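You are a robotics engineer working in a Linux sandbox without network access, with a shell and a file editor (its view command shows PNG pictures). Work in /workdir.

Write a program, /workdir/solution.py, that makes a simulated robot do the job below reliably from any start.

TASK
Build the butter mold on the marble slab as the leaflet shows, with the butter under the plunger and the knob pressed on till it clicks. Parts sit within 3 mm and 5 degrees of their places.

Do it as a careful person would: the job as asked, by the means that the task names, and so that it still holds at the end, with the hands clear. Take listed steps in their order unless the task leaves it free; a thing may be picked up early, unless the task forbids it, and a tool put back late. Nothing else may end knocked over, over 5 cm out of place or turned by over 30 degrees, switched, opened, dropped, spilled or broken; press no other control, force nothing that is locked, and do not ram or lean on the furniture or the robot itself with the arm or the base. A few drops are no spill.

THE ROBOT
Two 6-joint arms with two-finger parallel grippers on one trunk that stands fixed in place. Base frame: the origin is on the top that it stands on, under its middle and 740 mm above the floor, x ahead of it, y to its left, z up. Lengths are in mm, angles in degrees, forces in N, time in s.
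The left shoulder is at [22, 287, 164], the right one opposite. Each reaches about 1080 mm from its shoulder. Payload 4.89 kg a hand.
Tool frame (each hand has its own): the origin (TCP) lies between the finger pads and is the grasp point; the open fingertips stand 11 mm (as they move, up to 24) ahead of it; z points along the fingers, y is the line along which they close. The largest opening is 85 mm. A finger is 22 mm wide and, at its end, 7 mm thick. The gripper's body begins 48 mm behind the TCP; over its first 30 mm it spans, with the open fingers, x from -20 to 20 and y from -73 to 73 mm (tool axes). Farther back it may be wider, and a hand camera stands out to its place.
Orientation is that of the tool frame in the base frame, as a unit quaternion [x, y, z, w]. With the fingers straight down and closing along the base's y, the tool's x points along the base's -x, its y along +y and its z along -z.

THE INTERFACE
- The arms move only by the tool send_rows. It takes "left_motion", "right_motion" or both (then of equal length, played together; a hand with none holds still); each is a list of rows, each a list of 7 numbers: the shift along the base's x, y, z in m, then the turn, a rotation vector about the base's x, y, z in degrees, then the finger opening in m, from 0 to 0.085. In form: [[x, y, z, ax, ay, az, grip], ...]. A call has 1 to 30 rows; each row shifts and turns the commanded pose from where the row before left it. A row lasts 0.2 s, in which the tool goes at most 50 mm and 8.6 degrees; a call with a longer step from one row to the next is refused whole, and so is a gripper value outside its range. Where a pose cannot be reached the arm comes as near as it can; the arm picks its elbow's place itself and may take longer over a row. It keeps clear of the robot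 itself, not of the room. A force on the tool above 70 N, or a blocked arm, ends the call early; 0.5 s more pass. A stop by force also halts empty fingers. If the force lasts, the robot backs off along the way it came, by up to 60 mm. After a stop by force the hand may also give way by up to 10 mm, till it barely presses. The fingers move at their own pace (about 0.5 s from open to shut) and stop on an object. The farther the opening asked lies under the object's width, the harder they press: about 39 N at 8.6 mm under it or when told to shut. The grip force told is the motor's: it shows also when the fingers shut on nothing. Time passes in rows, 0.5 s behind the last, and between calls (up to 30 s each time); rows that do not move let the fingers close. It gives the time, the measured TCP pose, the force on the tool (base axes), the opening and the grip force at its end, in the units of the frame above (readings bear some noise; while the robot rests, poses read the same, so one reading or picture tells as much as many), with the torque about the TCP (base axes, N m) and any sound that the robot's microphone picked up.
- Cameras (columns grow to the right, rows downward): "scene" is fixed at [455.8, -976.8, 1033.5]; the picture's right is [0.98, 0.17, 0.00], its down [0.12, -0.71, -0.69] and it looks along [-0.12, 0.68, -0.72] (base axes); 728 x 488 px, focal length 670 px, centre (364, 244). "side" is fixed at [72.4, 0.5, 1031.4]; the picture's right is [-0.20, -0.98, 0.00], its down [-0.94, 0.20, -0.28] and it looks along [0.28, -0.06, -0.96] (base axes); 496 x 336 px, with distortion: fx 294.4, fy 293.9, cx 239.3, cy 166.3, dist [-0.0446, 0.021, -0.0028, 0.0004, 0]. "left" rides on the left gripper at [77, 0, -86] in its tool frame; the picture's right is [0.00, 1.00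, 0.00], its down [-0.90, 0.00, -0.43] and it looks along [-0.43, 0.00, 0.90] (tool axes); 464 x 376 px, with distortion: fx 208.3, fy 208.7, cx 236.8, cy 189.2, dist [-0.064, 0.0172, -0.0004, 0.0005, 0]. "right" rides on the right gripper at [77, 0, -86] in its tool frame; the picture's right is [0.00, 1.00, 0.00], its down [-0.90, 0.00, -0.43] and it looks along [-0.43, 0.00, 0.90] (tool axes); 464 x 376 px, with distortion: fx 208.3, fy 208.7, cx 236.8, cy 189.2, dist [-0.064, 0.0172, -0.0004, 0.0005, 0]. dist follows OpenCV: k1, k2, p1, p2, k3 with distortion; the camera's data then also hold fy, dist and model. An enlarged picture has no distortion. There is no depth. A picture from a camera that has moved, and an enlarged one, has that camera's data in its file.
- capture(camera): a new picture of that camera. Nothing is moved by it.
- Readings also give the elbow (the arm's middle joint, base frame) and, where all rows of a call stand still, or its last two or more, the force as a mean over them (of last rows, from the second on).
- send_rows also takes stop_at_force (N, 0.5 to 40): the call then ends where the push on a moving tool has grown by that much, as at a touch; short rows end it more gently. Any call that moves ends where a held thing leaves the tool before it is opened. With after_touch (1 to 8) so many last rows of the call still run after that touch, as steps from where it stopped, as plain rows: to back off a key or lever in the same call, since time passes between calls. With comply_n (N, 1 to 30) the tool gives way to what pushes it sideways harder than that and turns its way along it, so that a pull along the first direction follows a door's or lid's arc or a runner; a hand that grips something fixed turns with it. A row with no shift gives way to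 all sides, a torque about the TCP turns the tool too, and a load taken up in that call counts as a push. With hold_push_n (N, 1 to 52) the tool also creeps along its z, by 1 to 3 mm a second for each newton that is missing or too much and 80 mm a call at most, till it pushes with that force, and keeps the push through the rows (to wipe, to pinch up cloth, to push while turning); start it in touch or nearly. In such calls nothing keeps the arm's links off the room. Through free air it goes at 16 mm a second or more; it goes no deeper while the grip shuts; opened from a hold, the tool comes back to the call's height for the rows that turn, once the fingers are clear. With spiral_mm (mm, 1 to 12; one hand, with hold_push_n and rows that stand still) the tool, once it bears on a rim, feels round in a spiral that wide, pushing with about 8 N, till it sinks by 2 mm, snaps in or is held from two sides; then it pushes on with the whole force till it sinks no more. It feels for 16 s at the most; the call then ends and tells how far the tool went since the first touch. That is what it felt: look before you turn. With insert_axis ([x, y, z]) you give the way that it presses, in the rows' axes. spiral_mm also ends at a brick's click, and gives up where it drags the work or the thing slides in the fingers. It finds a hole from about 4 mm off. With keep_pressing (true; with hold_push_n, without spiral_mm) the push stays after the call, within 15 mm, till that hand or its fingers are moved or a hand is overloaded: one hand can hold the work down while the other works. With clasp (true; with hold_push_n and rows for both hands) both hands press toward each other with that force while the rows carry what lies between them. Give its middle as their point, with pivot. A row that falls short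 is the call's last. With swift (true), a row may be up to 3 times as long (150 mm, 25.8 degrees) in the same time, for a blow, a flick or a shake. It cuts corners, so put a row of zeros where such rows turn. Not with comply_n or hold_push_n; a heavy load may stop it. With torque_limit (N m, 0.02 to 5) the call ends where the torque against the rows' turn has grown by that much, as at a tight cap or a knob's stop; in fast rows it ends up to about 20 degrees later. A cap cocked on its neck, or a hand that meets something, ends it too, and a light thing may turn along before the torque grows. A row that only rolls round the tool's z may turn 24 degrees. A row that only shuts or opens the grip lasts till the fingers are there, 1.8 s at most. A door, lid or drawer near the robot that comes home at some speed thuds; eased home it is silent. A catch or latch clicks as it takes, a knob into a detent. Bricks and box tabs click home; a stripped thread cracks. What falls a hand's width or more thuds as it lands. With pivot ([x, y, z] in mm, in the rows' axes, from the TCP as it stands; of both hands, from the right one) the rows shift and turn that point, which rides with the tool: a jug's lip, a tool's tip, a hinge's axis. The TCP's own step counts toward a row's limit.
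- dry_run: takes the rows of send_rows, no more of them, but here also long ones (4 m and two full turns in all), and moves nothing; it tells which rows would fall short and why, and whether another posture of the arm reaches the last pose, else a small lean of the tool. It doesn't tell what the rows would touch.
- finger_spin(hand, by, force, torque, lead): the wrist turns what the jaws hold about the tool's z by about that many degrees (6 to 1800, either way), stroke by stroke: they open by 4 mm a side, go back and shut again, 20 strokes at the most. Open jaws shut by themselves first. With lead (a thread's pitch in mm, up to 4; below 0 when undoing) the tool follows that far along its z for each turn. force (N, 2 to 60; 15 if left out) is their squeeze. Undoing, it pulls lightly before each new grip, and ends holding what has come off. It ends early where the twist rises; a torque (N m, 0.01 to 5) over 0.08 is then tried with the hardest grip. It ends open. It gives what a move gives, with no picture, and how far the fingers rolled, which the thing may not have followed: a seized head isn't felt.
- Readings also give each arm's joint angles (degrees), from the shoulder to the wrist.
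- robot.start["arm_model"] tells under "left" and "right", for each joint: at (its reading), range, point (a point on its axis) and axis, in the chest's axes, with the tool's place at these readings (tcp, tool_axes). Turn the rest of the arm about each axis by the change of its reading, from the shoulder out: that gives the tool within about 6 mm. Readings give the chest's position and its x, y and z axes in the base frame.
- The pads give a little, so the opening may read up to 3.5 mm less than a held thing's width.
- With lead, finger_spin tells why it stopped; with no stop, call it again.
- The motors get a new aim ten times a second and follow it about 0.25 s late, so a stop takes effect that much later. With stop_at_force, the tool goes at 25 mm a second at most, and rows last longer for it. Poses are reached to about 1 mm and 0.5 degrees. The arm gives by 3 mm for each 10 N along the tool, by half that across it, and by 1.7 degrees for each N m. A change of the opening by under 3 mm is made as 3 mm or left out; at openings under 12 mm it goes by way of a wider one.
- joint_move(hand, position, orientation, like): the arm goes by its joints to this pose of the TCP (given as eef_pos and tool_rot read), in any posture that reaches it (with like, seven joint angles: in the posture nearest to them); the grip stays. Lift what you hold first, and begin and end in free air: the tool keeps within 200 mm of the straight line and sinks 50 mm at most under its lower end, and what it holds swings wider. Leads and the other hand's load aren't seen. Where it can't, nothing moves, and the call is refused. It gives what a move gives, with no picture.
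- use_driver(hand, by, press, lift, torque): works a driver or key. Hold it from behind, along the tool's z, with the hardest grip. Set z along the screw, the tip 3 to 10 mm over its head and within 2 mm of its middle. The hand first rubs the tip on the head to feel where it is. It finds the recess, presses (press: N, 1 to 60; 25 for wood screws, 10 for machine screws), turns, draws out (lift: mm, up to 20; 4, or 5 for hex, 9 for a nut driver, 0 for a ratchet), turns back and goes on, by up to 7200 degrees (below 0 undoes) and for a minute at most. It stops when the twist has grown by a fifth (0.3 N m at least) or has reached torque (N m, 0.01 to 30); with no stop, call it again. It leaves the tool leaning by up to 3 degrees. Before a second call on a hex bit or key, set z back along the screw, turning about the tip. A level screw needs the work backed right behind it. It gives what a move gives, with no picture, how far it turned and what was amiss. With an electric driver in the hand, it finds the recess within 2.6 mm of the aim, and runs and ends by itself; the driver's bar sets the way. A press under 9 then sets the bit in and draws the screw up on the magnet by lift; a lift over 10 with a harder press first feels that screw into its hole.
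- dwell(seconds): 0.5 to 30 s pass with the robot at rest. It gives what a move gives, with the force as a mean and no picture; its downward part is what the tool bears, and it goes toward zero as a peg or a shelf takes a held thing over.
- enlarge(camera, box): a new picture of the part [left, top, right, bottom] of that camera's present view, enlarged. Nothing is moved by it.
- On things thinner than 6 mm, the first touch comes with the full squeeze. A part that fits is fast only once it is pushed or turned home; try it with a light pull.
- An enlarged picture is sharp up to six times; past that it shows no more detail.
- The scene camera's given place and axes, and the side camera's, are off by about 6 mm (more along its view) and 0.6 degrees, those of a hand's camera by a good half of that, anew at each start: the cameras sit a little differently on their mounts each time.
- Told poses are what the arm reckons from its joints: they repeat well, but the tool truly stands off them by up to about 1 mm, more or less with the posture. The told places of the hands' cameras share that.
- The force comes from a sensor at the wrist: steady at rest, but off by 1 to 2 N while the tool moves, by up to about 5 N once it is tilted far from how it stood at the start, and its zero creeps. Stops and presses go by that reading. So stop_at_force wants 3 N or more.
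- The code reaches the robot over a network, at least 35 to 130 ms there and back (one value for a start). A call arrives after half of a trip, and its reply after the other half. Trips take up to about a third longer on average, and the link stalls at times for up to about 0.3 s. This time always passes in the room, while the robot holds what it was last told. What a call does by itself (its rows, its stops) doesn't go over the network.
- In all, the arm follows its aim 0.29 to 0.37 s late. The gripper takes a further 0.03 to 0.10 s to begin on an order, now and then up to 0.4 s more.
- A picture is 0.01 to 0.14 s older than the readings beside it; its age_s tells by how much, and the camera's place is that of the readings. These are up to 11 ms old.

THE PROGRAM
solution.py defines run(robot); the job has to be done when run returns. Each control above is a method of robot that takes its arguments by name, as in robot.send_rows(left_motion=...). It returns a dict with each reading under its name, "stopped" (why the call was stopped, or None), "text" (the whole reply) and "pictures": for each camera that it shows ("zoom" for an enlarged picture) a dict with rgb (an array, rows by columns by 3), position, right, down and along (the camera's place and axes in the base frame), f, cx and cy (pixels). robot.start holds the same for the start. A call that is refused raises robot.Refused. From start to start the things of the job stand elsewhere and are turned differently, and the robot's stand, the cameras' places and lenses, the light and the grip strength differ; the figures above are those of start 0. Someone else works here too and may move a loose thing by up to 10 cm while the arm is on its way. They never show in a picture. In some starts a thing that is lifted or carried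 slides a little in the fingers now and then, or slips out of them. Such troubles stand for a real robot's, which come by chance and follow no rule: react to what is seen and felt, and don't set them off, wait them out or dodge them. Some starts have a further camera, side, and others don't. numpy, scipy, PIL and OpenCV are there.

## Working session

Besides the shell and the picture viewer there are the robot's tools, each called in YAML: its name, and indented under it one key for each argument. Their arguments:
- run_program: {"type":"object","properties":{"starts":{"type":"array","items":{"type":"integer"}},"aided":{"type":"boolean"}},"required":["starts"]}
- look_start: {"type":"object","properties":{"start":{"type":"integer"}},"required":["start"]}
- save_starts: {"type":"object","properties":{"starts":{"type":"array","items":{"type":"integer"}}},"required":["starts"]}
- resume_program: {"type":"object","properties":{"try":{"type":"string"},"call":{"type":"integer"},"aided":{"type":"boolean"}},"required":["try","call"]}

Start 0 reads:
clock: 0.0
left_eef_pos: [543.2, 139.8, 268.9]
left_tool_rot: [0.001, 1.0, 0.0, 0.0]
left_contact_force: [0.0, 0.0, 0.0]
left_torque: [0.0, 0.0, 0.0]
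left_finger_gap: 85.1
left_gripper_force: 0.1
left_joint angles: [16.2, 7.7, 0.0, 93.2, 101.0, 90.0, 16.1]
left_elbow: [113.1, 397.2, 584.9]
right_eef_pos: [639.3, -353.3, 286.5]
right_tool_rot: [0.001, 1.0, 0.0, 0.001]
right_contact_force: [0.0, 0.0, 0.0]
right_torque: [0.0, 0.0, 0.0]
right_finger_gap: 85.1
right_gripper_force: 0.0
right_joint angles: [-6.7, 10.7, 0.0, 87.1, 97.9, 90.0, -6.6]
right_elbow: [139.0, -422.0, 582.1]
chest position: [0.1, -0.1, 163.9]
chest axes: [[1.0, 0.0, 0.0], [0.0, 1.0, 0.0], [0.0, 0.0, 1.0]]
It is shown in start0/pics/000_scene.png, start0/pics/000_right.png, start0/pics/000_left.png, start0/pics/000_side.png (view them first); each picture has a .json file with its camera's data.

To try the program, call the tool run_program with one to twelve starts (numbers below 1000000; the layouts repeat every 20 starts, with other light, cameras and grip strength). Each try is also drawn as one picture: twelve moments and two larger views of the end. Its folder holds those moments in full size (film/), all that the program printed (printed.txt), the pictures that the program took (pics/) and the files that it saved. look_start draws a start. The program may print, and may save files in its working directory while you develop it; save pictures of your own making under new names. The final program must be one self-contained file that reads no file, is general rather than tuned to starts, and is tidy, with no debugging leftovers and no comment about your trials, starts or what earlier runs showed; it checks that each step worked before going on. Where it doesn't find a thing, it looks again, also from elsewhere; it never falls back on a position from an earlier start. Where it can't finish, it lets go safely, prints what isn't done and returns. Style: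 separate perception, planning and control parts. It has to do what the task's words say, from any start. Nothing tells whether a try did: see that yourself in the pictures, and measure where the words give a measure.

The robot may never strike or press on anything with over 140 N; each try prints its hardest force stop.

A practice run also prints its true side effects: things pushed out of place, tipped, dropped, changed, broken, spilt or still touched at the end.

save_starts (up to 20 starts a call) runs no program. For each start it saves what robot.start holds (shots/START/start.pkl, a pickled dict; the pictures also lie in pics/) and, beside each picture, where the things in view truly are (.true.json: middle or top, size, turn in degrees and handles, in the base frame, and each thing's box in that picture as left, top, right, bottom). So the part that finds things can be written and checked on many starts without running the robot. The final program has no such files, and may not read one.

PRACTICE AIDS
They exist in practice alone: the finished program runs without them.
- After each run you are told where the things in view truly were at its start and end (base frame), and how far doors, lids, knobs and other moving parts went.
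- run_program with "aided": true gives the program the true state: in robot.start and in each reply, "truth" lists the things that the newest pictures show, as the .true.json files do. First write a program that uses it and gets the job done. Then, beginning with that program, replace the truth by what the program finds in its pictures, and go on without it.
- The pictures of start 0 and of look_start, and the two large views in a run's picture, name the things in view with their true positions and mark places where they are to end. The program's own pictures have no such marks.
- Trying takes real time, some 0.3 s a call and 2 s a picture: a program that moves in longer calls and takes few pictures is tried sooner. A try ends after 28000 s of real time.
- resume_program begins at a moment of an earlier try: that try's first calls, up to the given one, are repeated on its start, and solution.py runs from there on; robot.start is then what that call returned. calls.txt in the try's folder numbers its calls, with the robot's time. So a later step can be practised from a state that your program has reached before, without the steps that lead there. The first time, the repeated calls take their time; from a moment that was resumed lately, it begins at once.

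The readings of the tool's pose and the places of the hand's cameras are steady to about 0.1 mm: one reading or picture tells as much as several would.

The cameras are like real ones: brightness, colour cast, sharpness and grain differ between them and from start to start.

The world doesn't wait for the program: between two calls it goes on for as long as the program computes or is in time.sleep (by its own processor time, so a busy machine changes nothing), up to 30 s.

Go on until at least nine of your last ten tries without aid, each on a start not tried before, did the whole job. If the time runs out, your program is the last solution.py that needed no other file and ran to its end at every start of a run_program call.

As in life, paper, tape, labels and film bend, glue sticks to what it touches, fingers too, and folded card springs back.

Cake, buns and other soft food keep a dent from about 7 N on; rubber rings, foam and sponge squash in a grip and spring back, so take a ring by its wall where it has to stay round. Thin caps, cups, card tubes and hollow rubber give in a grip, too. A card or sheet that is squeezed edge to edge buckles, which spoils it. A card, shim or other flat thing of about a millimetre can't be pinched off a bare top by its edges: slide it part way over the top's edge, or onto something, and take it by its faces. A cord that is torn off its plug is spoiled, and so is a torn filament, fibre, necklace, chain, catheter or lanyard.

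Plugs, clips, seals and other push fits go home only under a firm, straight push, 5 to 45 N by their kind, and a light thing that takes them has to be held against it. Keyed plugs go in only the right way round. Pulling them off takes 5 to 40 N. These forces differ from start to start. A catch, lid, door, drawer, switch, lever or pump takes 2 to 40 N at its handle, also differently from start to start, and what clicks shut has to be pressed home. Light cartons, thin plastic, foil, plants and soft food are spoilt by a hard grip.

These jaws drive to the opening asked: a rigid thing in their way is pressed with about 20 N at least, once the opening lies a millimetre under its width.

```bash
cd /workdir; ls -laR . | head -50; cat start0/pics/*.json; nproc; free -g
```

```text
.:
total 16
drwxr-xr-x  4 agent agent 4096 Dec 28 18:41 .
drwxr-xr-x 22 root  root  4096 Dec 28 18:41 ..
drwxr-xr-x  2 agent agent 4096 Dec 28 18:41 pics
drwxr-xr-x  3 agent agent 4096 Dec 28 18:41 start0

./pics:
total 8
drwxr-xr-x 2 agent agent 4096 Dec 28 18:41 .
drwxr-xr-x 4 agent agent 4096 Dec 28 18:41 ..

./start0:
total 12
drwxr-xr-x 3 agent agent 4096 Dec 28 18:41 .
drwxr-xr-x 4 agent agent 4096 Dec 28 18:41 ..
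drwxr-xr-x 2 agent agent 4096 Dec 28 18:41 pics

./start0/pics:
total 1140
drwxr-xr-x 2 agent agent   4096 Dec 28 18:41 .
drwxr-xr-x 3 agent agent   4096 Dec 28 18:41 ..
-rw-r--r-- 1 agent agent    271 Jan  1  1970 000_left.json
-rw-r--r-- 1 agent agent 225091 Jan  1  1970 000_left.png
-rw-r--r-- 1 agent agent    273 Jan  1  1970 000_right.json
-rw-r--r-- 1 agent agent 205569 Jan  1  1970 000_right.png
-rw-r--r-- 1 agent agent    196 Jan  1  1970 000_scene.json
-rw-r--r-- 1 agent agent 470809 Jan  1  1970 000_scene.png
-rw-r--r-- 1 agent agent    272 Jan  1  1970 000_side.json
-rw-r--r-- 1 agent agent 235401 Jan  1  1970 000_side.png
{"position": [466.5, 139.7, 355.0], "right": [0.0013, 1.0, -0.001], "down": [0.9025, -0.0008, 0.4306], "along": [0.4306, -0.0014, -0.9025], "f": 208.3, "cx": 236.8, "cy": 189.2, "fy": 208.7, "dist": [-0.064, 0.0172, -0.0004, 0.0005, 0], "model": "radial", "age_s": 0.033}{"position": [562.8, -353.2, 371.8], "right": [0.0008, 1.0, -0.0008], "down": [0.9022, -0.0004, 0.4313], "along": [0.4313, -0.0011, -0.9022], "f": 208.3, "cx": 236.8, "cy": 189.2, "fy": 208.7, "dist": [-0.064, 0.0172, -0.0004, 0.0005, 0], "model": "radial", "age_s": 0.036}{"position": [455.8, -976.8, 1033.5], "right": [0.9849, 0.1733, 0.0], "down": [0.1248, -0.7092, -0.6939], "along": [-0.1202, 0.6834, -0.7201], "f": 670.4, "cx": 364.0, "cy": 244.0, "age_s": 0.033}{"position": [72.4, 0.5, 1031.4], "right": [-0.2033, -0.9791, 0.0], "down": [-0.9392, 0.1951, -0.2826], "along": [0.2767, -0.0575, -0.9592], "f": 294.4, "cx": 239.3, "cy": 166.3, "fy": 293.9, "dist": [-0.0446, 0.021, -0.0028, 0.0004, 0], "model": "radial", "age_s": 0.023}2
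               total        used        free      shared  buff/cache   available
Mem:               3           0           3           0           0           3
Swap:              0           0           0
```

View /workdir/start0/pics/000_scene.png

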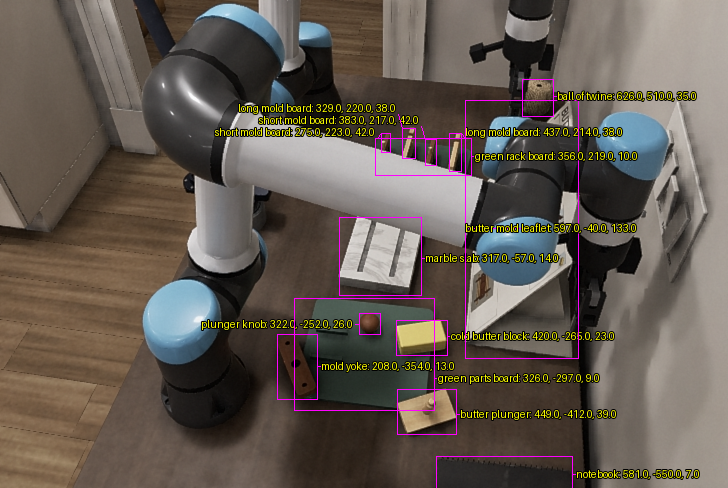

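View /workdir/start0/pics/000_right.png

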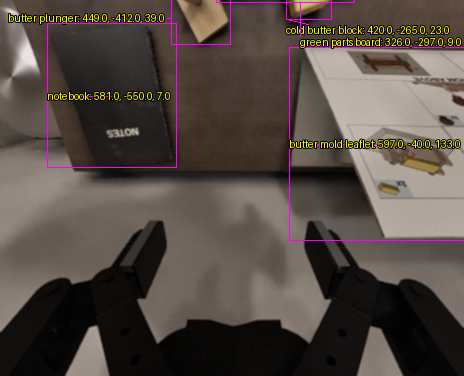

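View /workdir/start0/pics/000_left.png

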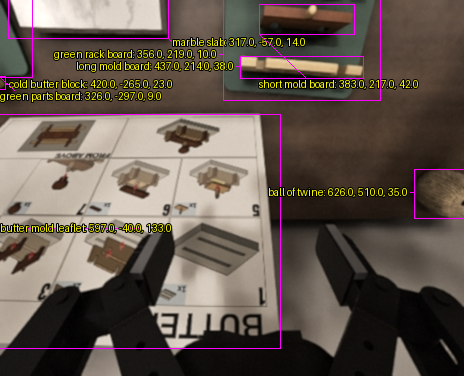

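View /workdir/start0/pics/000_side.png

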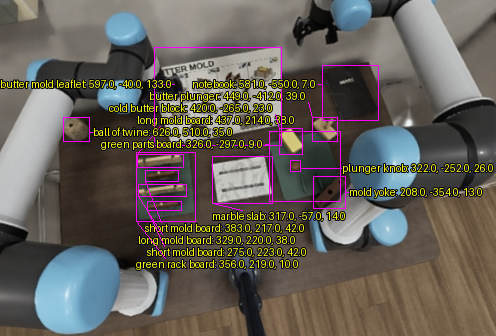

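save_starts:
  starts: [0,1,2,3,4,5,6,7,8,9,10,11,12,13,14,15,16,17,18,19]

```text
shots/0: start.pkl, pics/000_scene.true.json, pics/000_right.true.json, pics/000_left.true.json, pics/000_side.true.json
shots/1: start.pkl, pics/000_scene.true.json, pics/000_right.true.json, pics/000_left.true.json, pics/000_side.true.json
shots/2: start.pkl, pics/000_scene.true.json, pics/000_right.true.json, pics/000_left.true.json, pics/000_side.true.json
shots/3: start.pkl, pics/000_scene.true.json, pics/000_right.true.json, pics/000_left.true.json, pics/000_side.true.json
shots/4: start.pkl, pics/000_scene.true.json, pics/000_right.true.json, pics/000_left.true.json, pics/000_side.true.json
shots/5: start.pkl, pics/000_scene.true.json, pics/000_right.true.json, pics/000_left.true.json, pics/000_side.true.json
shots/6: start.pkl, pics/000_scene.true.json, pics/000_right.true.json, pics/000_left.true.json, pics/000_side.true.json
shots/7: start.pkl, pics/000_scene.true.json, pics/000_right.true.json, pics/000_left.true.json, pics/000_side.true.json
shots/8: start.pkl, pics/000_scene.true.json, pics/000_right.true.json, pics/000_left.true.json, pics/000_side.true.json
shots/9: start.pkl, pics/000_scene.true.json, pics/000_right.true.json, pics/000_left.true.json, pics/000_side.true.json
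shots/10: start.pkl, pics/000_scene.true.json, pics/000_right.true.json, pics/000_left.true.json, pics/000_side.true.json
shots/11: start.pkl, pics/000_scene.true.json, pics/000_right.true.json, pics/000_left.true.json, pics/000_side.true.json
shots/12: start.pkl, pics/000_scene.true.json, pics/000_right.true.json, pics/000_left.true.json, pics/000_side.true.json
shots/13: start.pkl, pics/000_scene.true.json, pics/000_right.true.json, pics/000_left.true.json, pics/000_side.true.json
shots/14: start.pkl, pics/000_scene.true.json, pics/000_right.true.json, pics/000_left.true.json, pics/000_side.true.json
shots/15: start.pkl, pics/000_scene.true.json, pics/000_right.true.json, pics/000_left.true.json, pics/000_side.true.json
shots/16: start.pkl, pics/000_scene.true.json, pics/000_right.true.json, pics/000_left.true.json, pics/000_side.true.json
shots/17: start.pkl, pics/000_scene.true.json, pics/000_right.true.json, pics/000_left.true.json, pics/000_side.true.json
shots/18: start.pkl, pics/000_scene.true.json, pics/000_right.true.json, pics/000_left.true.json, pics/000_side.true.json
shots/19: start.pkl, pics/000_scene.true.json, pics/000_right.true.json, pics/000_left.true.json, pics/000_side.true.json
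```

```bash
cd /workdir; ls -R shots | head -40; cat shots/0/pics/*scene.true.json; python3 -c "
import pickle
d=pickle.load(open('shots/0/start.pkl','rb'))
for k,v in d.items():
    if k!='pictures': print(k,v)
for k,v in d['pictures'].items(): print(k,{a:b for a,b in v.items() if a!='rgb'})
"; python3 -c "import cv2,scipy,numpy;print(cv2.__version__,scipy.__version__,numpy.__version__)"; pip list 2>/dev/null
```

```text
shots:
0
1
10
11
12
13
14
15
16
17
18
19
2
3
4
5
6
7
8
9

shots/0:
pics
start.pkl

shots/0/pics:
000_left.json
000_left.png
000_left.true.json
000_right.json
000_right.png
000_right.true.json
000_scene.json
000_scene.png
000_scene.true.json
000_side.json
000_side.png
000_side.true.json

{"time_s": 0.0, "things": [{"name": "marble slab", "centre": [317.0, -57.0, 14.0], "size": [190.0, 140.0, 28.0], "yaw": -92.0, "tilt": 0, "foot_top_z": [0.0, 28.0], "box": [339, 217, 421, 295]}, {"name": "long mold board", "centre": [437.0, 214.0, 38.0], "size": [150.0, 10.0, 60.0], "yaw": -93.0, "tilt": 0, "foot_top_z": [8.0, 68.0], "box": [449, 133, 461, 171]}, {"name": "short mold board", "centre": [383.0, 217.0, 42.0], "size": [104.0, 10.0, 68.0], "yaw": -93.0, "tilt": 0, "foot_top_z": [8.0, 76.0], "box": [425, 139, 436, 165]}, {"name": "long mold board", "centre": [329.0, 220.0, 38.0], "size": [150.0, 10.0, 60.0], "yaw": -93.0, "tilt": 0, "foot_top_z": [8.0, 68.0], "box": [402, 128, 415, 158]}, {"name": "short mold board", "centre": [275.0, 223.0, 42.0], "size": [104.0, 10.0, 68.0], "yaw": -93.0, "tilt": 0, "foot_top_z": [8.0, 76.0], "box": [381, 133, 390, 152]}, {"name": "cold butter block", "centre": [420.0, -265.0, 23.0], "size": [84.0, 48.0, 30.0], "yaw": 19.0, "tilt": 0, "foot_top_z": [8.0, 38.0], "box": [396, 320, 447, 355]}, {"name": "butter plunger", "centre":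 [449.0, -412.0, 39.0], "size": [88.0, 52.0, 67.0], "yaw": 28.0, "tilt": 15, "foot_top_z": [0.0, 78.0], "box": [397, 389, 456, 434]}, {"name": "mold yoke", "centre": [208.0, -354.0, 13.0], "size": [132.0, 36.0, 12.0], "yaw": 122.0, "tilt": 9, "foot_top_z": [0.0, 27.0], "box": [277, 334, 317, 399]}, {"name": "plunger knob", "centre": [322.0, -252.0, 26.0], "size": [38.0, 38.0, 36.0], "yaw": -88.0, "tilt": 0, "foot_top_z": [8.0, 44.0], "box": [359, 313, 380, 334]}, {"name": "butter mold leaflet", "centre": [597.0, -40.0, 133.0], "size": [420.0, 193.0, 265.0], "yaw": -90.0, "tilt": 0, "foot_top_z": [0.0, 265.0], "box": [465, 100, 578, 358]}, {"name": "green rack board", "centre": [356.0, 219.0, 10.0], "size": [200.0, 230.0, 20.0], "yaw": -93.0, "tilt": 0, "foot_top_z": [0.0, 20.0], "box": [375, 138, 471, 175]}, {"name": "notebook", "centre": [581.0, -550.0, 7.0], "size": [155.0, 210.0, 13.0], "yaw": -86.0, "tilt": 0, "foot_top_z": [0.0, 13.0], "box": [436, 456, 572, 488]}, {"name": "green parts board", "centre": [326.0, -297.0, 9.0], "size": [220.0, 230.0, 18.0], "yaw": -88.0, "tilt": 0, "foot_top_z": [0.0, 18.0], "box": [294, 298, 434, 410]}, {"name": "ball of twine", "centre": [626.0, 510.0, 35.0], "size": [73.0, 73.0, 70.0], "yaw": -160.0, "tilt": 0, "foot_top_z": [0.0, 70.0], "box": [522, 79, 553, 116]}]}stopped None
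text clock: 0.0
left_eef_pos: [543.2, 139.8, 268.9]
left_tool_rot: [0.001, 1.0, 0.0, 0.0]
left_contact_force: [0.0, 0.0, 0.0]
left_torque: [0.0, 0.0, 0.0]
left_finger_gap: 85.1
left_gripper_force: 0.1
left_joint angles: [16.2, 7.7, 0.0, 93.2, 101.0, 90.0, 16.1]
left_elbow: [113.1, 397.2, 584.9]
right_eef_pos: [639.3, -353.3, 286.5]
right_tool_rot: [0.001, 1.0, 0.0, 0.001]
right_contact_force: [0.0, 0.0, 0.0]
right_torque: [0.0, 0.0, 0.0]
right_finger_gap: 85.1
right_gripper_force: 0.0
right_joint angles: [-6.7, 10.7, 0.0, 87.1, 97.9, 90.0, -6.6]
right_elbow: [139.0, -422.0, 582.1]
chest position: [0.1, -0.1, 163.9]
chest axes: [[1.0, 0.0, 0.0], [0.0, 1.0, 0.0], [0.0, 0.0, 1.0]]
clock 0.0
left_eef_pos [543.2, 139.8, 268.9]
left_tool_rot [0.001, 1.0, 0.0, 0.0]
left_contact_force [0.0, 0.0, 0.0]
left_torque [0.0, 0.0, 0.0]
left_finger_gap 85.1
left_gripper_force 0.1
left_joint angles [16.2, 7.7, 0.0, 93.2, 101.0, 90.0, 16.1]
left_elbow [113.1, 397.2, 584.9]
right_eef_pos [639.3, -353.3, 286.5]
right_tool_rot [0.001, 1.0, 0.0, 0.001]
right_contact_force [0.0, 0.0, 0.0]
right_torque [0.0, 0.0, 0.0]
right_finger_gap 85.1
right_gripper_force 0.0
right_joint angles [-6.7, 10.7, 0.0, 87.1, 97.9, 90.0, -6.6]
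right_elbow [139.0, -422.0, 582.1]
chest position [0.1, -0.1, 163.9]
chest axes [[1.0, 0.0, 0.0], [0.0, 1.0, 0.0], [0.0, 0.0, 1.0]]
arm_model {'left': {'at': [16.22, 7.73, 0.0, 93.19, 100.96, 90.0, 16.14], 'range': [[-170.0, 170.0], [-95.0, 112.0], [0.0, 0.0], [2.0, 164.0], [-66.0, 273.0], [-170.0, 170.0], [-175.0, 175.0]], 'point': [[60.0, 420.0, 0.0], [21.4, 287.5, 0.0], [21.4, 287.5, 0.0], [112.9, 397.3, 421.2], [482.5, 289.8, 346.9], [447.0, 167.8, 346.9], [543.1, 139.9, 247.0]], 'axis': [[0.0, 0.0, -1.0], [0.2794, 0.9602, 0.0], [0.0, 0.0, 0.0], [0.2794, 0.9602, 0.0], [-0.2794, -0.9602, 0.0], [0.9602, -0.2794, 0.0006], [-0.0006, 0.0002, 1.0]], 'slides': [False, False, False, False, False, False, False], 'tcp': [543.2, 139.8, 104.9], 'tool_axes': [[-1.0, 0.0015, -0.0006], [0.0015, 1.0, -0.0002], [0.0006, -0.0002, -1.0]]}, 'right': {'at': [-6.71, 10.69, 0.0, 87.14, 97.89, 90.0, -6.64], 'range': [[-170.0, 170.0], [-95.0, 112.0], [0.0, 0.0], [2.0, 164.0], [-66.0, 273.0], [-170.0, 170.0], [-175.0, 175.0]], 'point': [[60.0, -420.0, 0.0], [76.1, -282.9, 0.0], [76.1, -282.9, 0.0], [139.1, -422.3, 417.7], [524.8, -467.6, 364.3], [539.6, -341.5, 364.3], [639.1, -353.2, 264.4]], 'axis': [[0.0, 0.0, 1.0], [0.1168, 0.9932, 0.0], [0.0, 0.0, 0.0], [0.1168, 0.9932, 0.0], [-0.1168, -0.9932, 0.0], [-0.9932, 0.1168, -0.0011], [0.0011, -0.0001, -1.0]], 'slides': [False, False, False, False, False, False, False], 'tcp': [639.2, -353.2, 122.3], 'tool_axes': [[-1.0, 0.0012, -0.0011], [0.0012, 1.0, -0.0001], [0.0011, -0.0001, -1.0]]}}
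scene {'position': array([ 455.8, -976.8, 1033.5]), 'right': array([0.9849, 0.1733, 0.    ]), 'down': array([ 0.1248, -0.7092, -0.6939]), 'along': array([-0.1202,  0.6834, -0.7201]), 'f': 670.4, 'cx': 364.0, 'cy': 244.0, 'age_s': 0.033}
right {'position': array([ 562.8, -353.2,  371.8]), 'right': array([ 8.e-04,  1.e+00, -8.e-04]), 'down': array([ 9.022e-01, -4.000e-04,  4.313e-01]), 'along': array([ 0.4313, -0.0011, -0.9022]), 'f': 208.3, 'cx': 236.8, 'cy': 189.2, 'fy': 208.7, 'dist': array([-0.064 ,  0.0172, -0.0004,  0.0005,  0.    ]), 'model': 'radial', 'age_s': 0.036}
left {'position': array([466.5, 139.7, 355. ]), 'right': array([ 0.0013,  1.    , -0.001 ]), 'down': array([ 9.025e-01, -8.000e-04,  4.306e-01]), 'along': array([ 0.4306, -0.0014, -0.9025]), 'f': 208.3, 'cx': 236.8, 'cy': 189.2, 'fy': 208.7, 'dist': array([-0.064 ,  0.0172, -0.0004,  0.0005,  0.    ]), 'model': 'radial', 'age_s': 0.033}
side {'position': array([7.2400e+01, 5.0000e-01, 1.0314e+03]), 'right': array([-0.2033, -0.9791,  0.    ]), 'down': array([-0.9392,  0.1951, -0.2826]), 'along': array([ 0.2767, -0.0575, -0.9592]), 'f': 294.4, 'cx': 239.3, 'cy': 166.3, 'fy': 293.9, 'dist': array([-0.0446,  0.021 , -0.0028,  0.0004,  0.    ]), 'model': 'radial', 'age_s': 0.023}
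4.12.0 1.16.1 2.3.5
```

```bash
cd /workdir; cat > summ.py <<'E'
import json,glob,pickle
for s in range(20):
    d=pickle.load(open(f'shots/{s}/start.pkl','rb'))
    print('== start',s,list(d['pictures']),d['left_eef_pos'],d['right_eef_pos'],d['chest position'])
    seen={}
    for f in glob.glob(f'shots/{s}/pics/*.true.json'):
        for t in json.load(open(f))['things']:
            seen[(t['name'],tuple(t['centre']))]=t
    for k in sorted(seen):
        t=seen[k]
        print('  ',t['name'],[int(x) for x in t['centre']],[int(x) for x in t['size']],t['yaw'],t['tilt'],t['foot_top_z'],{a:b for a,b in t.items() if a not in('name','centre','size','yaw','tilt','foot_top_z','box')} or '')
E
python3 summ.py | head -170
python3 -c "
from PIL import Image
for cam,(w,h) in (('scene',(728,488)),):
  for b in range(0,20,6):
    im=Image.new('RGB',(w*2,h*3))
    for i in range(b,min(20,b+6)):
        im.paste(Image.open(f'shots/{i}/pics/000_{cam}.png'),((i-b)%2*w,(i-b)//2*h))
    im.save(f'/tmp/{cam}{b}.png')
"
```

```text
== start 0 ['scene', 'right', 'left', 'side'] [543.2, 139.8, 268.9] [639.3, -353.3, 286.5] [0.1, -0.1, 163.9]
   ball of twine [626, 510, 35] [73, 73, 70] -160.0 0 [0.0, 70.0] 
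   butter mold leaflet [597, -40, 133] [420, 193, 265] -90.0 0 [0.0, 265.0] 
   butter plunger [449, -412, 39] [88, 52, 67] 28.0 15 [0.0, 78.0] 
   cold butter block [420, -265, 23] [84, 48, 30] 19.0 0 [8.0, 38.0] 
   green parts board [326, -297, 9] [220, 230, 18] -88.0 0 [0.0, 18.0] 
   green rack board [356, 219, 10] [200, 230, 20] -93.0 0 [0.0, 20.0] 
   long mold board [329, 220, 38] [150, 10, 60] -93.0 0 [8.0, 68.0] 
   long mold board [437, 214, 38] [150, 10, 60] -93.0 0 [8.0, 68.0] 
   marble slab [317, -57, 14] [190, 140, 28] -92.0 0 [0.0, 28.0] 
   mold yoke [208, -354, 13] [132, 36, 12] 122.0 9 [0.0, 27.0] 
   notebook [581, -550, 7] [155, 210, 13] -86.0 0 [0.0, 13.0] 
   plunger knob [322, -252, 26] [38, 38, 36] -88.0 0 [8.0, 44.0] 
   short mold board [275, 223, 42] [104, 10, 68] -93.0 0 [8.0, 76.0] 
   short mold board [383, 217, 42] [104, 10, 68] -93.0 0 [8.0, 76.0] 
== start 1 ['scene', 'right', 'left', 'side'] [456.7, 325.1, 329.6] [543.5, -137.5, 310.7] [0.0, -0.0, 164.0]
   ball of twine [576, 610, 35] [73, 73, 70] -160.0 0 [0.0, 70.0] 
   butter mold leaflet [536, 93, 133] [420, 193, 265] -90.0 0 [0.0, 265.0] 
   butter plunger [393, -273, 40] [88, 52, 67] -7.0 9 [0.0, 81.0] 
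   cold butter block [345, -165, 23] [84, 48, 30] -179.0 0 [8.0, 38.0] 
   green parts board [266, -188, 9] [220, 230, 18] -90.0 0 [0.0, 18.0] 
   green rack board [299, 341, 10] [200, 230, 20] -84.0 0 [0.0, 20.0] 
   long mold board [272, 338, 38] [150, 10, 60] -84.0 0 [8.0, 68.0] 
   long mold board [379, 349, 38] [150, 10, 60] -84.0 0 [8.0, 68.0] 
   marble slab [281, 60, 14] [190, 140, 28] -97.0 0 [0.0, 28.0] 
   mold yoke [184, -288, 14] [132, 36, 12] 160.0 0 [8.0, 20.0] 
   notebook [531, -450, 7] [155, 210, 13] -86.0 0 [0.0, 13.0] 
   plunger knob [356, -89, 26] [38, 38, 36] 151.0 0 [8.0, 44.0] 
   short mold board [218, 333, 42] [104, 10, 68] -84.0 0 [8.0, 76.0] 
   short mold board [326, 344, 42] [104, 10, 68] -84.0 0 [8.0, 76.0] 
== start 2 ['scene', 'right', 'left', 'side'] [443.8, 343.8, 307.8] [553.1, -93.3, 283.7] [0.0, 0.0, 163.8]
   ball of twine [576, 610, 35] [73, 73, 70] -160.0 0 [0.0, 70.0] 
   butter mold leaflet [539, 111, 133] [420, 193, 265] -87.0 0 [0.0, 265.0] 
   butter plunger [299, -295, 41] [88, 52, 67] 103.0 9 [0.0, 82.0] 
   cold butter block [343, -204, 23] [84, 48, 30] -17.0 0 [8.0, 38.0] 
   green parts board [267, -172, 9] [220, 230, 18] -100.0 0 [0.0, 18.0] 
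   green rack board [285, 318, 10] [200, 230, 20] -96.0 0 [0.0, 20.0] 
   long mold board [258, 321, 38] [150, 10, 60] -96.0 0 [8.0, 68.0] 
   long mold board [365, 310, 38] [150, 10, 60] -96.0 0 [8.0, 68.0] 
   marble slab [255, 94, 14] [190, 140, 28] -89.0 0 [0.0, 28.0] 
   mold yoke [173, -149, 24] [132, 36, 12] 90.0 0 [18.0, 30.0] 
   plunger knob [261, -143, 26] [38, 38, 36] -154.0 0 [8.0, 44.0] 
   short mold board [204, 326, 42] [104, 10, 68] -96.0 0 [8.0, 76.0] 
   short mold board [312, 315, 42] [104, 10, 68] -96.0 0 [8.0, 76.0] 
== start 3 ['scene', 'right', 'left', 'side'] [554.4, 251.4, 288.5] [543.8, -140.6, 267.6] [-0.1, -0.1, 164.1]
   ball of twine [626, 560, 35] [73, 73, 70] -160.0 0 [0.0, 70.0] 
   butter mold leaflet [591, -28, 133] [420, 193, 265] -90.0 0 [0.0, 265.0] 
   butter plunger [365, -339, 42] [88, 52, 67] 140.0 0 [8.0, 75.0] 
   cold butter block [392, -166, 23] [84, 48, 30] -78.0 0 [8.0, 38.0] 
   green parts board [335, -234, 9] [220, 230, 18] -78.0 0 [0.0, 18.0] 
   green rack board [337, 285, 10] [200, 230, 20] -101.0 0 [0.0, 20.0] 
   long mold board [311, 290, 38] [150, 10, 60] -101.0 0 [8.0, 68.0] 
   long mold board [417, 270, 38] [150, 10, 60] -101.0 0 [8.0, 68.0] 
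   marble slab [315, 25, 14] [190, 140, 28] -78.0 0 [0.0, 28.0] 
   mold yoke [204, -284, 16] [132, 36, 12] -33.0 18 [0.0, 32.0] 
   notebook [581, -500, 7] [155, 210, 13] -86.0 0 [0.0, 13.0] 
   plunger knob [234, -145, 26] [38, 38, 36] -14.0 0 [8.0, 44.0] 
   short mold board [258, 300, 42] [104, 10, 68] -101.0 0 [8.0, 76.0] 
   short mold board [364, 280, 42] [104, 10, 68] -101.0 0 [8.0, 76.0] 
== start 4 ['scene', 'right', 'left', 'side'] [474.5, 299.5, 253.6] [557.9, -61.1, 249.0] [-0.0, -0.1, 163.9]
   ball of twine [576, 610, 35] [73, 73, 70] -160.0 0 [0.0, 70.0] 
   butter mold leaflet [545, 30, 133] [420, 193, 265] -86.0 0 [0.0, 265.0] 
   butter plunger [393, -291, 42] [88, 52, 67] -2.0 0 [8.0, 75.0] 
   cold butter block [359, -193, 23] [84, 48, 30] 56.0 0 [8.0, 38.0] 
   green parts board [303, -194, 9] [220, 230, 18] -88.0 0 [0.0, 18.0] 
   green rack board [287, 334, 10] [200, 230, 20] -92.0 0 [0.0, 20.0] 
   long mold board [260, 335, 38] [150, 10, 60] -92.0 0 [8.0, 68.0] 
   long mold board [368, 332, 38] [150, 10, 60] -92.0 0 [8.0, 68.0] 
   marble slab [259, 60, 14] [190, 140, 28] -94.0 0 [0.0, 28.0] 
   mold yoke [195, -170, 22] [132, 36, 12] -13.0 14 [0.0, 43.0] 
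   plunger knob [257, -69, 17] [38, 38, 36] -41.0 74 [-11.0, 44.0] 
   short mold board [206, 337, 42] [104, 10, 68] -92.0 0 [8.0, 76.0] 
   short mold board [314, 334, 42] [104, 10, 68] -92.0 0 [8.0, 76.0] 
== start 5 ['scene', 'right', 'left', 'side'] [542.9, 343.0, 330.3] [551.4, -102.1, 280.6] [-0.0, 0.1, 164.0]
   ball of twine [626, 610, 35] [73, 73, 70] -160.0 0 [0.0, 70.0] 
   butter mold leaflet [595, 65, 133] [420, 193, 265] -89.0 0 [0.0, 265.0] 
   butter plunger [442, -292, 42] [88, 52, 67] 77.0 0 [8.0, 75.0] 
   cold butter block [427, -167, 23] [84, 48, 30] -39.0 0 [8.0, 38.0] 
   green parts board [346, -195, 9] [220, 230, 18] -90.0 0 [0.0, 18.0] 
   green rack board [349, 339, 10] [200, 230, 20] -92.0 0 [0.0, 20.0] 
   long mold board [322, 340, 38] [150, 10, 60] -92.0 0 [8.0, 68.0] 
   long mold board [430, 337, 38] [150, 10, 60] -92.0 0 [8.0, 68.0] 
   marble slab [325, 61, 14] [190, 140, 28] -83.0 0 [0.0, 28.0] 
   mold yoke [240, -273, 14] [132, 36, 12] -74.0 0 [8.0, 20.0] 
   notebook [581, -450, 7] [155, 210, 13] -86.0 0 [0.0, 13.0] 
   plunger knob [294, -120, 26] [38, 38, 36] 36.0 0 [8.0, 44.0] 
   short mold board [268, 341, 42] [104, 10, 68] -92.0 0 [8.0, 76.0] 
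   short mold board [376, 339, 42] [104, 10, 68] -92.0 0 [8.0, 76.0] 
== start 6 ['scene', 'right', 'left', 'side'] [588.3, 394.3, 355.0] [591.0, -170.0, 307.0] [-0.1, -0.1, 163.9]
   ball of twine [576, 610, 35] [73, 73, 70] -160.0 0 [0.0, 70.0] 
   butter mold leaflet [538, 80, 133] [420, 193, 265] -90.0 0 [0.0, 265.0] 
   butter plunger [282, -315, 42] [88, 52, 67] -105.0 0 [8.0, 75.0] 
   cold butter block [366, -145, 23] [84, 48, 30] 121.0 0 [8.0, 38.0] 
   green parts board [269, -214, 9] [220, 230, 18] -102.0 0 [0.0, 18.0] 
   long mold board [252, 313, 38] [150, 10, 60] -92.0 0 [8.0, 68.0] 
   long mold board [360, 310, 38] [150, 10, 60] -92.0 0 [8.0, 68.0] 
   marble slab [287, 89, 14] [190, 140, 28] -85.0 0 [0.0, 28.0] 
   mold yoke [120, -161, 6] [132, 36, 12] -121.0 0 [0.0, 12.0] 
   notebook [531, -450, 7] [155, 210, 13] -86.0 0 [0.0, 13.0] 
   plunger knob [276, -170, 26] [38, 38, 36] -102.0 0 [8.0, 44.0] 
   short mold board [198, 315, 42] [104, 10, 68] -92.0 0 [8.0, 76.0] 
   short mold board [306, 312, 42] [104, 10, 68] -92.0 0 [8.0, 76.0] 
== start 7 ['scene', 'right', 'left', 'side'] [508.2, 239.1, 319.1] [565.8, -182.1, 255.5] [-0.2, -0.1, 163.8]
   ball of twine [576, 560, 35] [73, 73, 70] -160.0 0 [0.0, 70.0] 
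   butter mold leaflet [554, 27, 133] [420, 193, 265] -91.0 0 [0.0, 265.0] 
   butter plunger [321, -339, 42] [88, 52, 67] -92.0 0 [8.0, 75.0] 
   cold butter block [398, -152, 23] [84, 48, 30] 100.0 0 [8.0, 38.0] 
   green parts board [296, -245, 9] [220, 230, 18] -90.0 0 [0.0, 18.0] 
   green rack board [310, 290, 10] [200, 230, 20] -90.0 0 [0.0, 20.0] 
   long mold board [283, 290, 38] [150, 10, 60] -90.0 0 [8.0, 68.0] 
   long mold board [391, 289, 38] [150, 10, 60] -90.0 0 [8.0, 68.0] 
   marble slab [256, 18, 14] [190, 140, 28] -108.0 0 [0.0, 28.0] 
   mold yoke [138, -242, 6] [132, 36, 12] 71.0 0 [0.0, 12.0] 
   notebook [531, -500, 7] [155, 210, 13] -86.0 0 [0.0, 13.0] 
   plunger knob [288, -229, 26] [38, 38, 36] -101.0 0 [8.0, 44.0] 
   short mold board [229, 290, 42] [104, 10, 68] -90.0 0 [8.0, 76.0] 
   short mold board [337, 290, 42] [104, 10, 68] -90.0 0 [8.0, 76.0] 
== start 8 ['scene', 'right', 'left', 'side'] [504.5, 405.6, 341.4] [554.7, -86.7, 302.5] [0.1, 0.1, 164.0]
   ball of twine [576, 610, 35] [73, 73, 70] -160.0 0 [0.0, 70.0] 
   butter mold leaflet [548, 86, 133] [420, 193, 265] -93.0 0 [0.0, 265.0] 
   butter plunger [314, -277, 42] [88, 52, 67] 134.0 0 [8.0, 75.0] 
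   cold butter block [262, -102, 22] [84, 48, 30] 178.0 14 [0.0, 44.0] 
   green parts board [278, -217, 9] [220, 230, 18] -84.0 0 [0.0, 18.0] 
   green rack board [297, 331, 10] [200, 230, 20] -98.0 0 [0.0, 20.0] 
   long mold board [270, 334, 38] [150, 10, 60] -98.0 0 [8.0, 68.0] 
   long mold board [377, 319, 38] [150, 10, 60] -98.0 0 [8.0, 68.0] 
   marble slab [270, 83, 14] [190, 140, 28] -95.0 0 [0.0, 28.0] 
   mold yoke [121, -235, 10] [132, 36, 12] -118.0 5 [0.0, 21.0] 
   plunger knob [271, -172, 26] [38, 38, 36] -84.0 0 [8.0, 44.0] 
   short mold board [217, 342, 42] [104, 10, 68] -98.0 0 [8.0, 76.0] 
   short mold board [324, 327, 42] [104, 10, 68] -98.0 0 [8.0, 76.0] 
== start 9 ['scene', 'right', 'left', 'side'] [525.5, 548.1, 336.1] [474.5, -12.0, 352.4] [0.1, 0.1, 164.0]
   ball of twine [626, 660, 35] [73, 73, 70] -160.0 0 [0.0, 70.0] 
   butter mold leaflet [599, 90, 133] [420, 193, 265] -90.0 0 [0.0, 265.0] 
   butter plunger [389, -261, 42] [88, 52, 67] -83.0 0 [8.0, 75.0] 
   cold butter block [371, -106, 23] [84, 48, 30] -81.0 0 [8.0, 38.0] 
   green parts board [311, -172, 9] [220, 230, 18] -81.0 0 [0.0, 18.0] 
   green rack board [328, 378, 10] [200, 230, 20] -78.0 0 [0.0, 20.0] 
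   long mold board [302, 372, 38] [150, 10, 60] -78.0 0 [8.0, 68.0] 
   long mold board [407, 395, 38] [150, 10, 60] -78.0 0 [8.0, 68.0] 
   marble slab [321, 119, 14] [190, 140, 28] -84.0 0 [0.0, 28.0] 
   mold yoke [242, -242, 14] [132, 36, 12] 15.0 0 [8.0, 20.0] 
   plunger knob [299, -104, 26] [38, 38, 36] 55.0 0 [8.0, 44.0] 
   short mold board [249, 360, 42] [104, 10, 68] -78.0 0 [8.0, 76.0] 
   short mold board [355, 383, 42] [104, 10, 68] -78.0 0 [8.0, 76.0] 
== start 10 ['scene', 'right', 'left', 'side'] [528.4, 188.5, 278.2] [519.1, -212.8, 278.2] [-0.1, -0.2, 164.0]
   ball of twine [526, 560, 35] [73, 73, 70] -160.0 0 [0.0, 70.0] 
   butter mold leaflet [505, 9, 133] [420, 193, 265] -91.0 0 [0.0, 265.0] 
   butter plunger [359, -357, 42] [88, 52, 67] 172.0 0 [8.0, 75.0] 
   cold butter block [282, -189, 23] [84, 48, 30] -128.0 0 [8.0, 38.0] 
   green parts board [261, -264, 9] [220, 230, 18] -94.0 0 [0.0, 18.0] 
   green rack board [242, 255, 10] [200, 230, 20] -84.0 0 [0.0, 20.0] 
   long mold board [215, 252, 38] [150, 10, 60] -84.0 0 [8.0, 68.0] 
   long mold board [322, 264, 38] [150, 10, 60] -84.0 0 [8.0, 68.0] 
   marble slab [246, 17, 14] [190, 140, 28] -97.0 0 [0.0, 28.0] 
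   mold yoke [96, -281, 15] [132, 36, 12] 180.0 8 [0.0, 30.0] 
   notebook [481, -500, 7] [155, 210, 13] -86.0 0 [0.0, 13.0] 
   plunger knob [143, -128, 18] [38, 38, 36] 124.0 0 [0.0, 36.0] 
   short mold board [161, 246, 42] [104, 10, 68] -84.0 0 [8.0, 76.0] 
   short mold board [269, 258, 42] [104, 10, 68] -84.0 0 [8.0, 76.0] 
== start 11 ['scene', 'right', 'left', 'side'] [592.9, 265.9, 305.6] [594.6, -144.7, 300.0] [0.1, 0.1, 164.0]
   ball of twine [626, 560, 35] [73, 73, 70] -160.0 0 [0.0, 70.0] 
   butter mold leaflet [603, -27, 133] [420, 193, 265] -91.0 0 [0.0, 265.0] 
   butter plunger [421, -370, 40] [88, 52, 67] -126.0 8 [0.0, 80.0] 
   cold butter block [430, -231, 23] [84, 48, 30] -171.0 0 [8.0, 38.0] 
   green parts board [346, -245, 9] [220, 230, 18] -90.0 0 [0.0, 18.0] 
   green rack board [360, 310, 10] [200, 230, 20] -87.0 0 [0.0, 20.0] 
   long mold board [333, 309, 38] [150, 10, 60] -87.0 0 [8.0, 68.0] 
   long mold board [441, 314, 38] [150, 10, 60] -87.0 0 [8.0, 68.0] 
   marble slab [342, 41, 14] [190, 140, 28] -87.0 0 [0.0, 28.0] 
```

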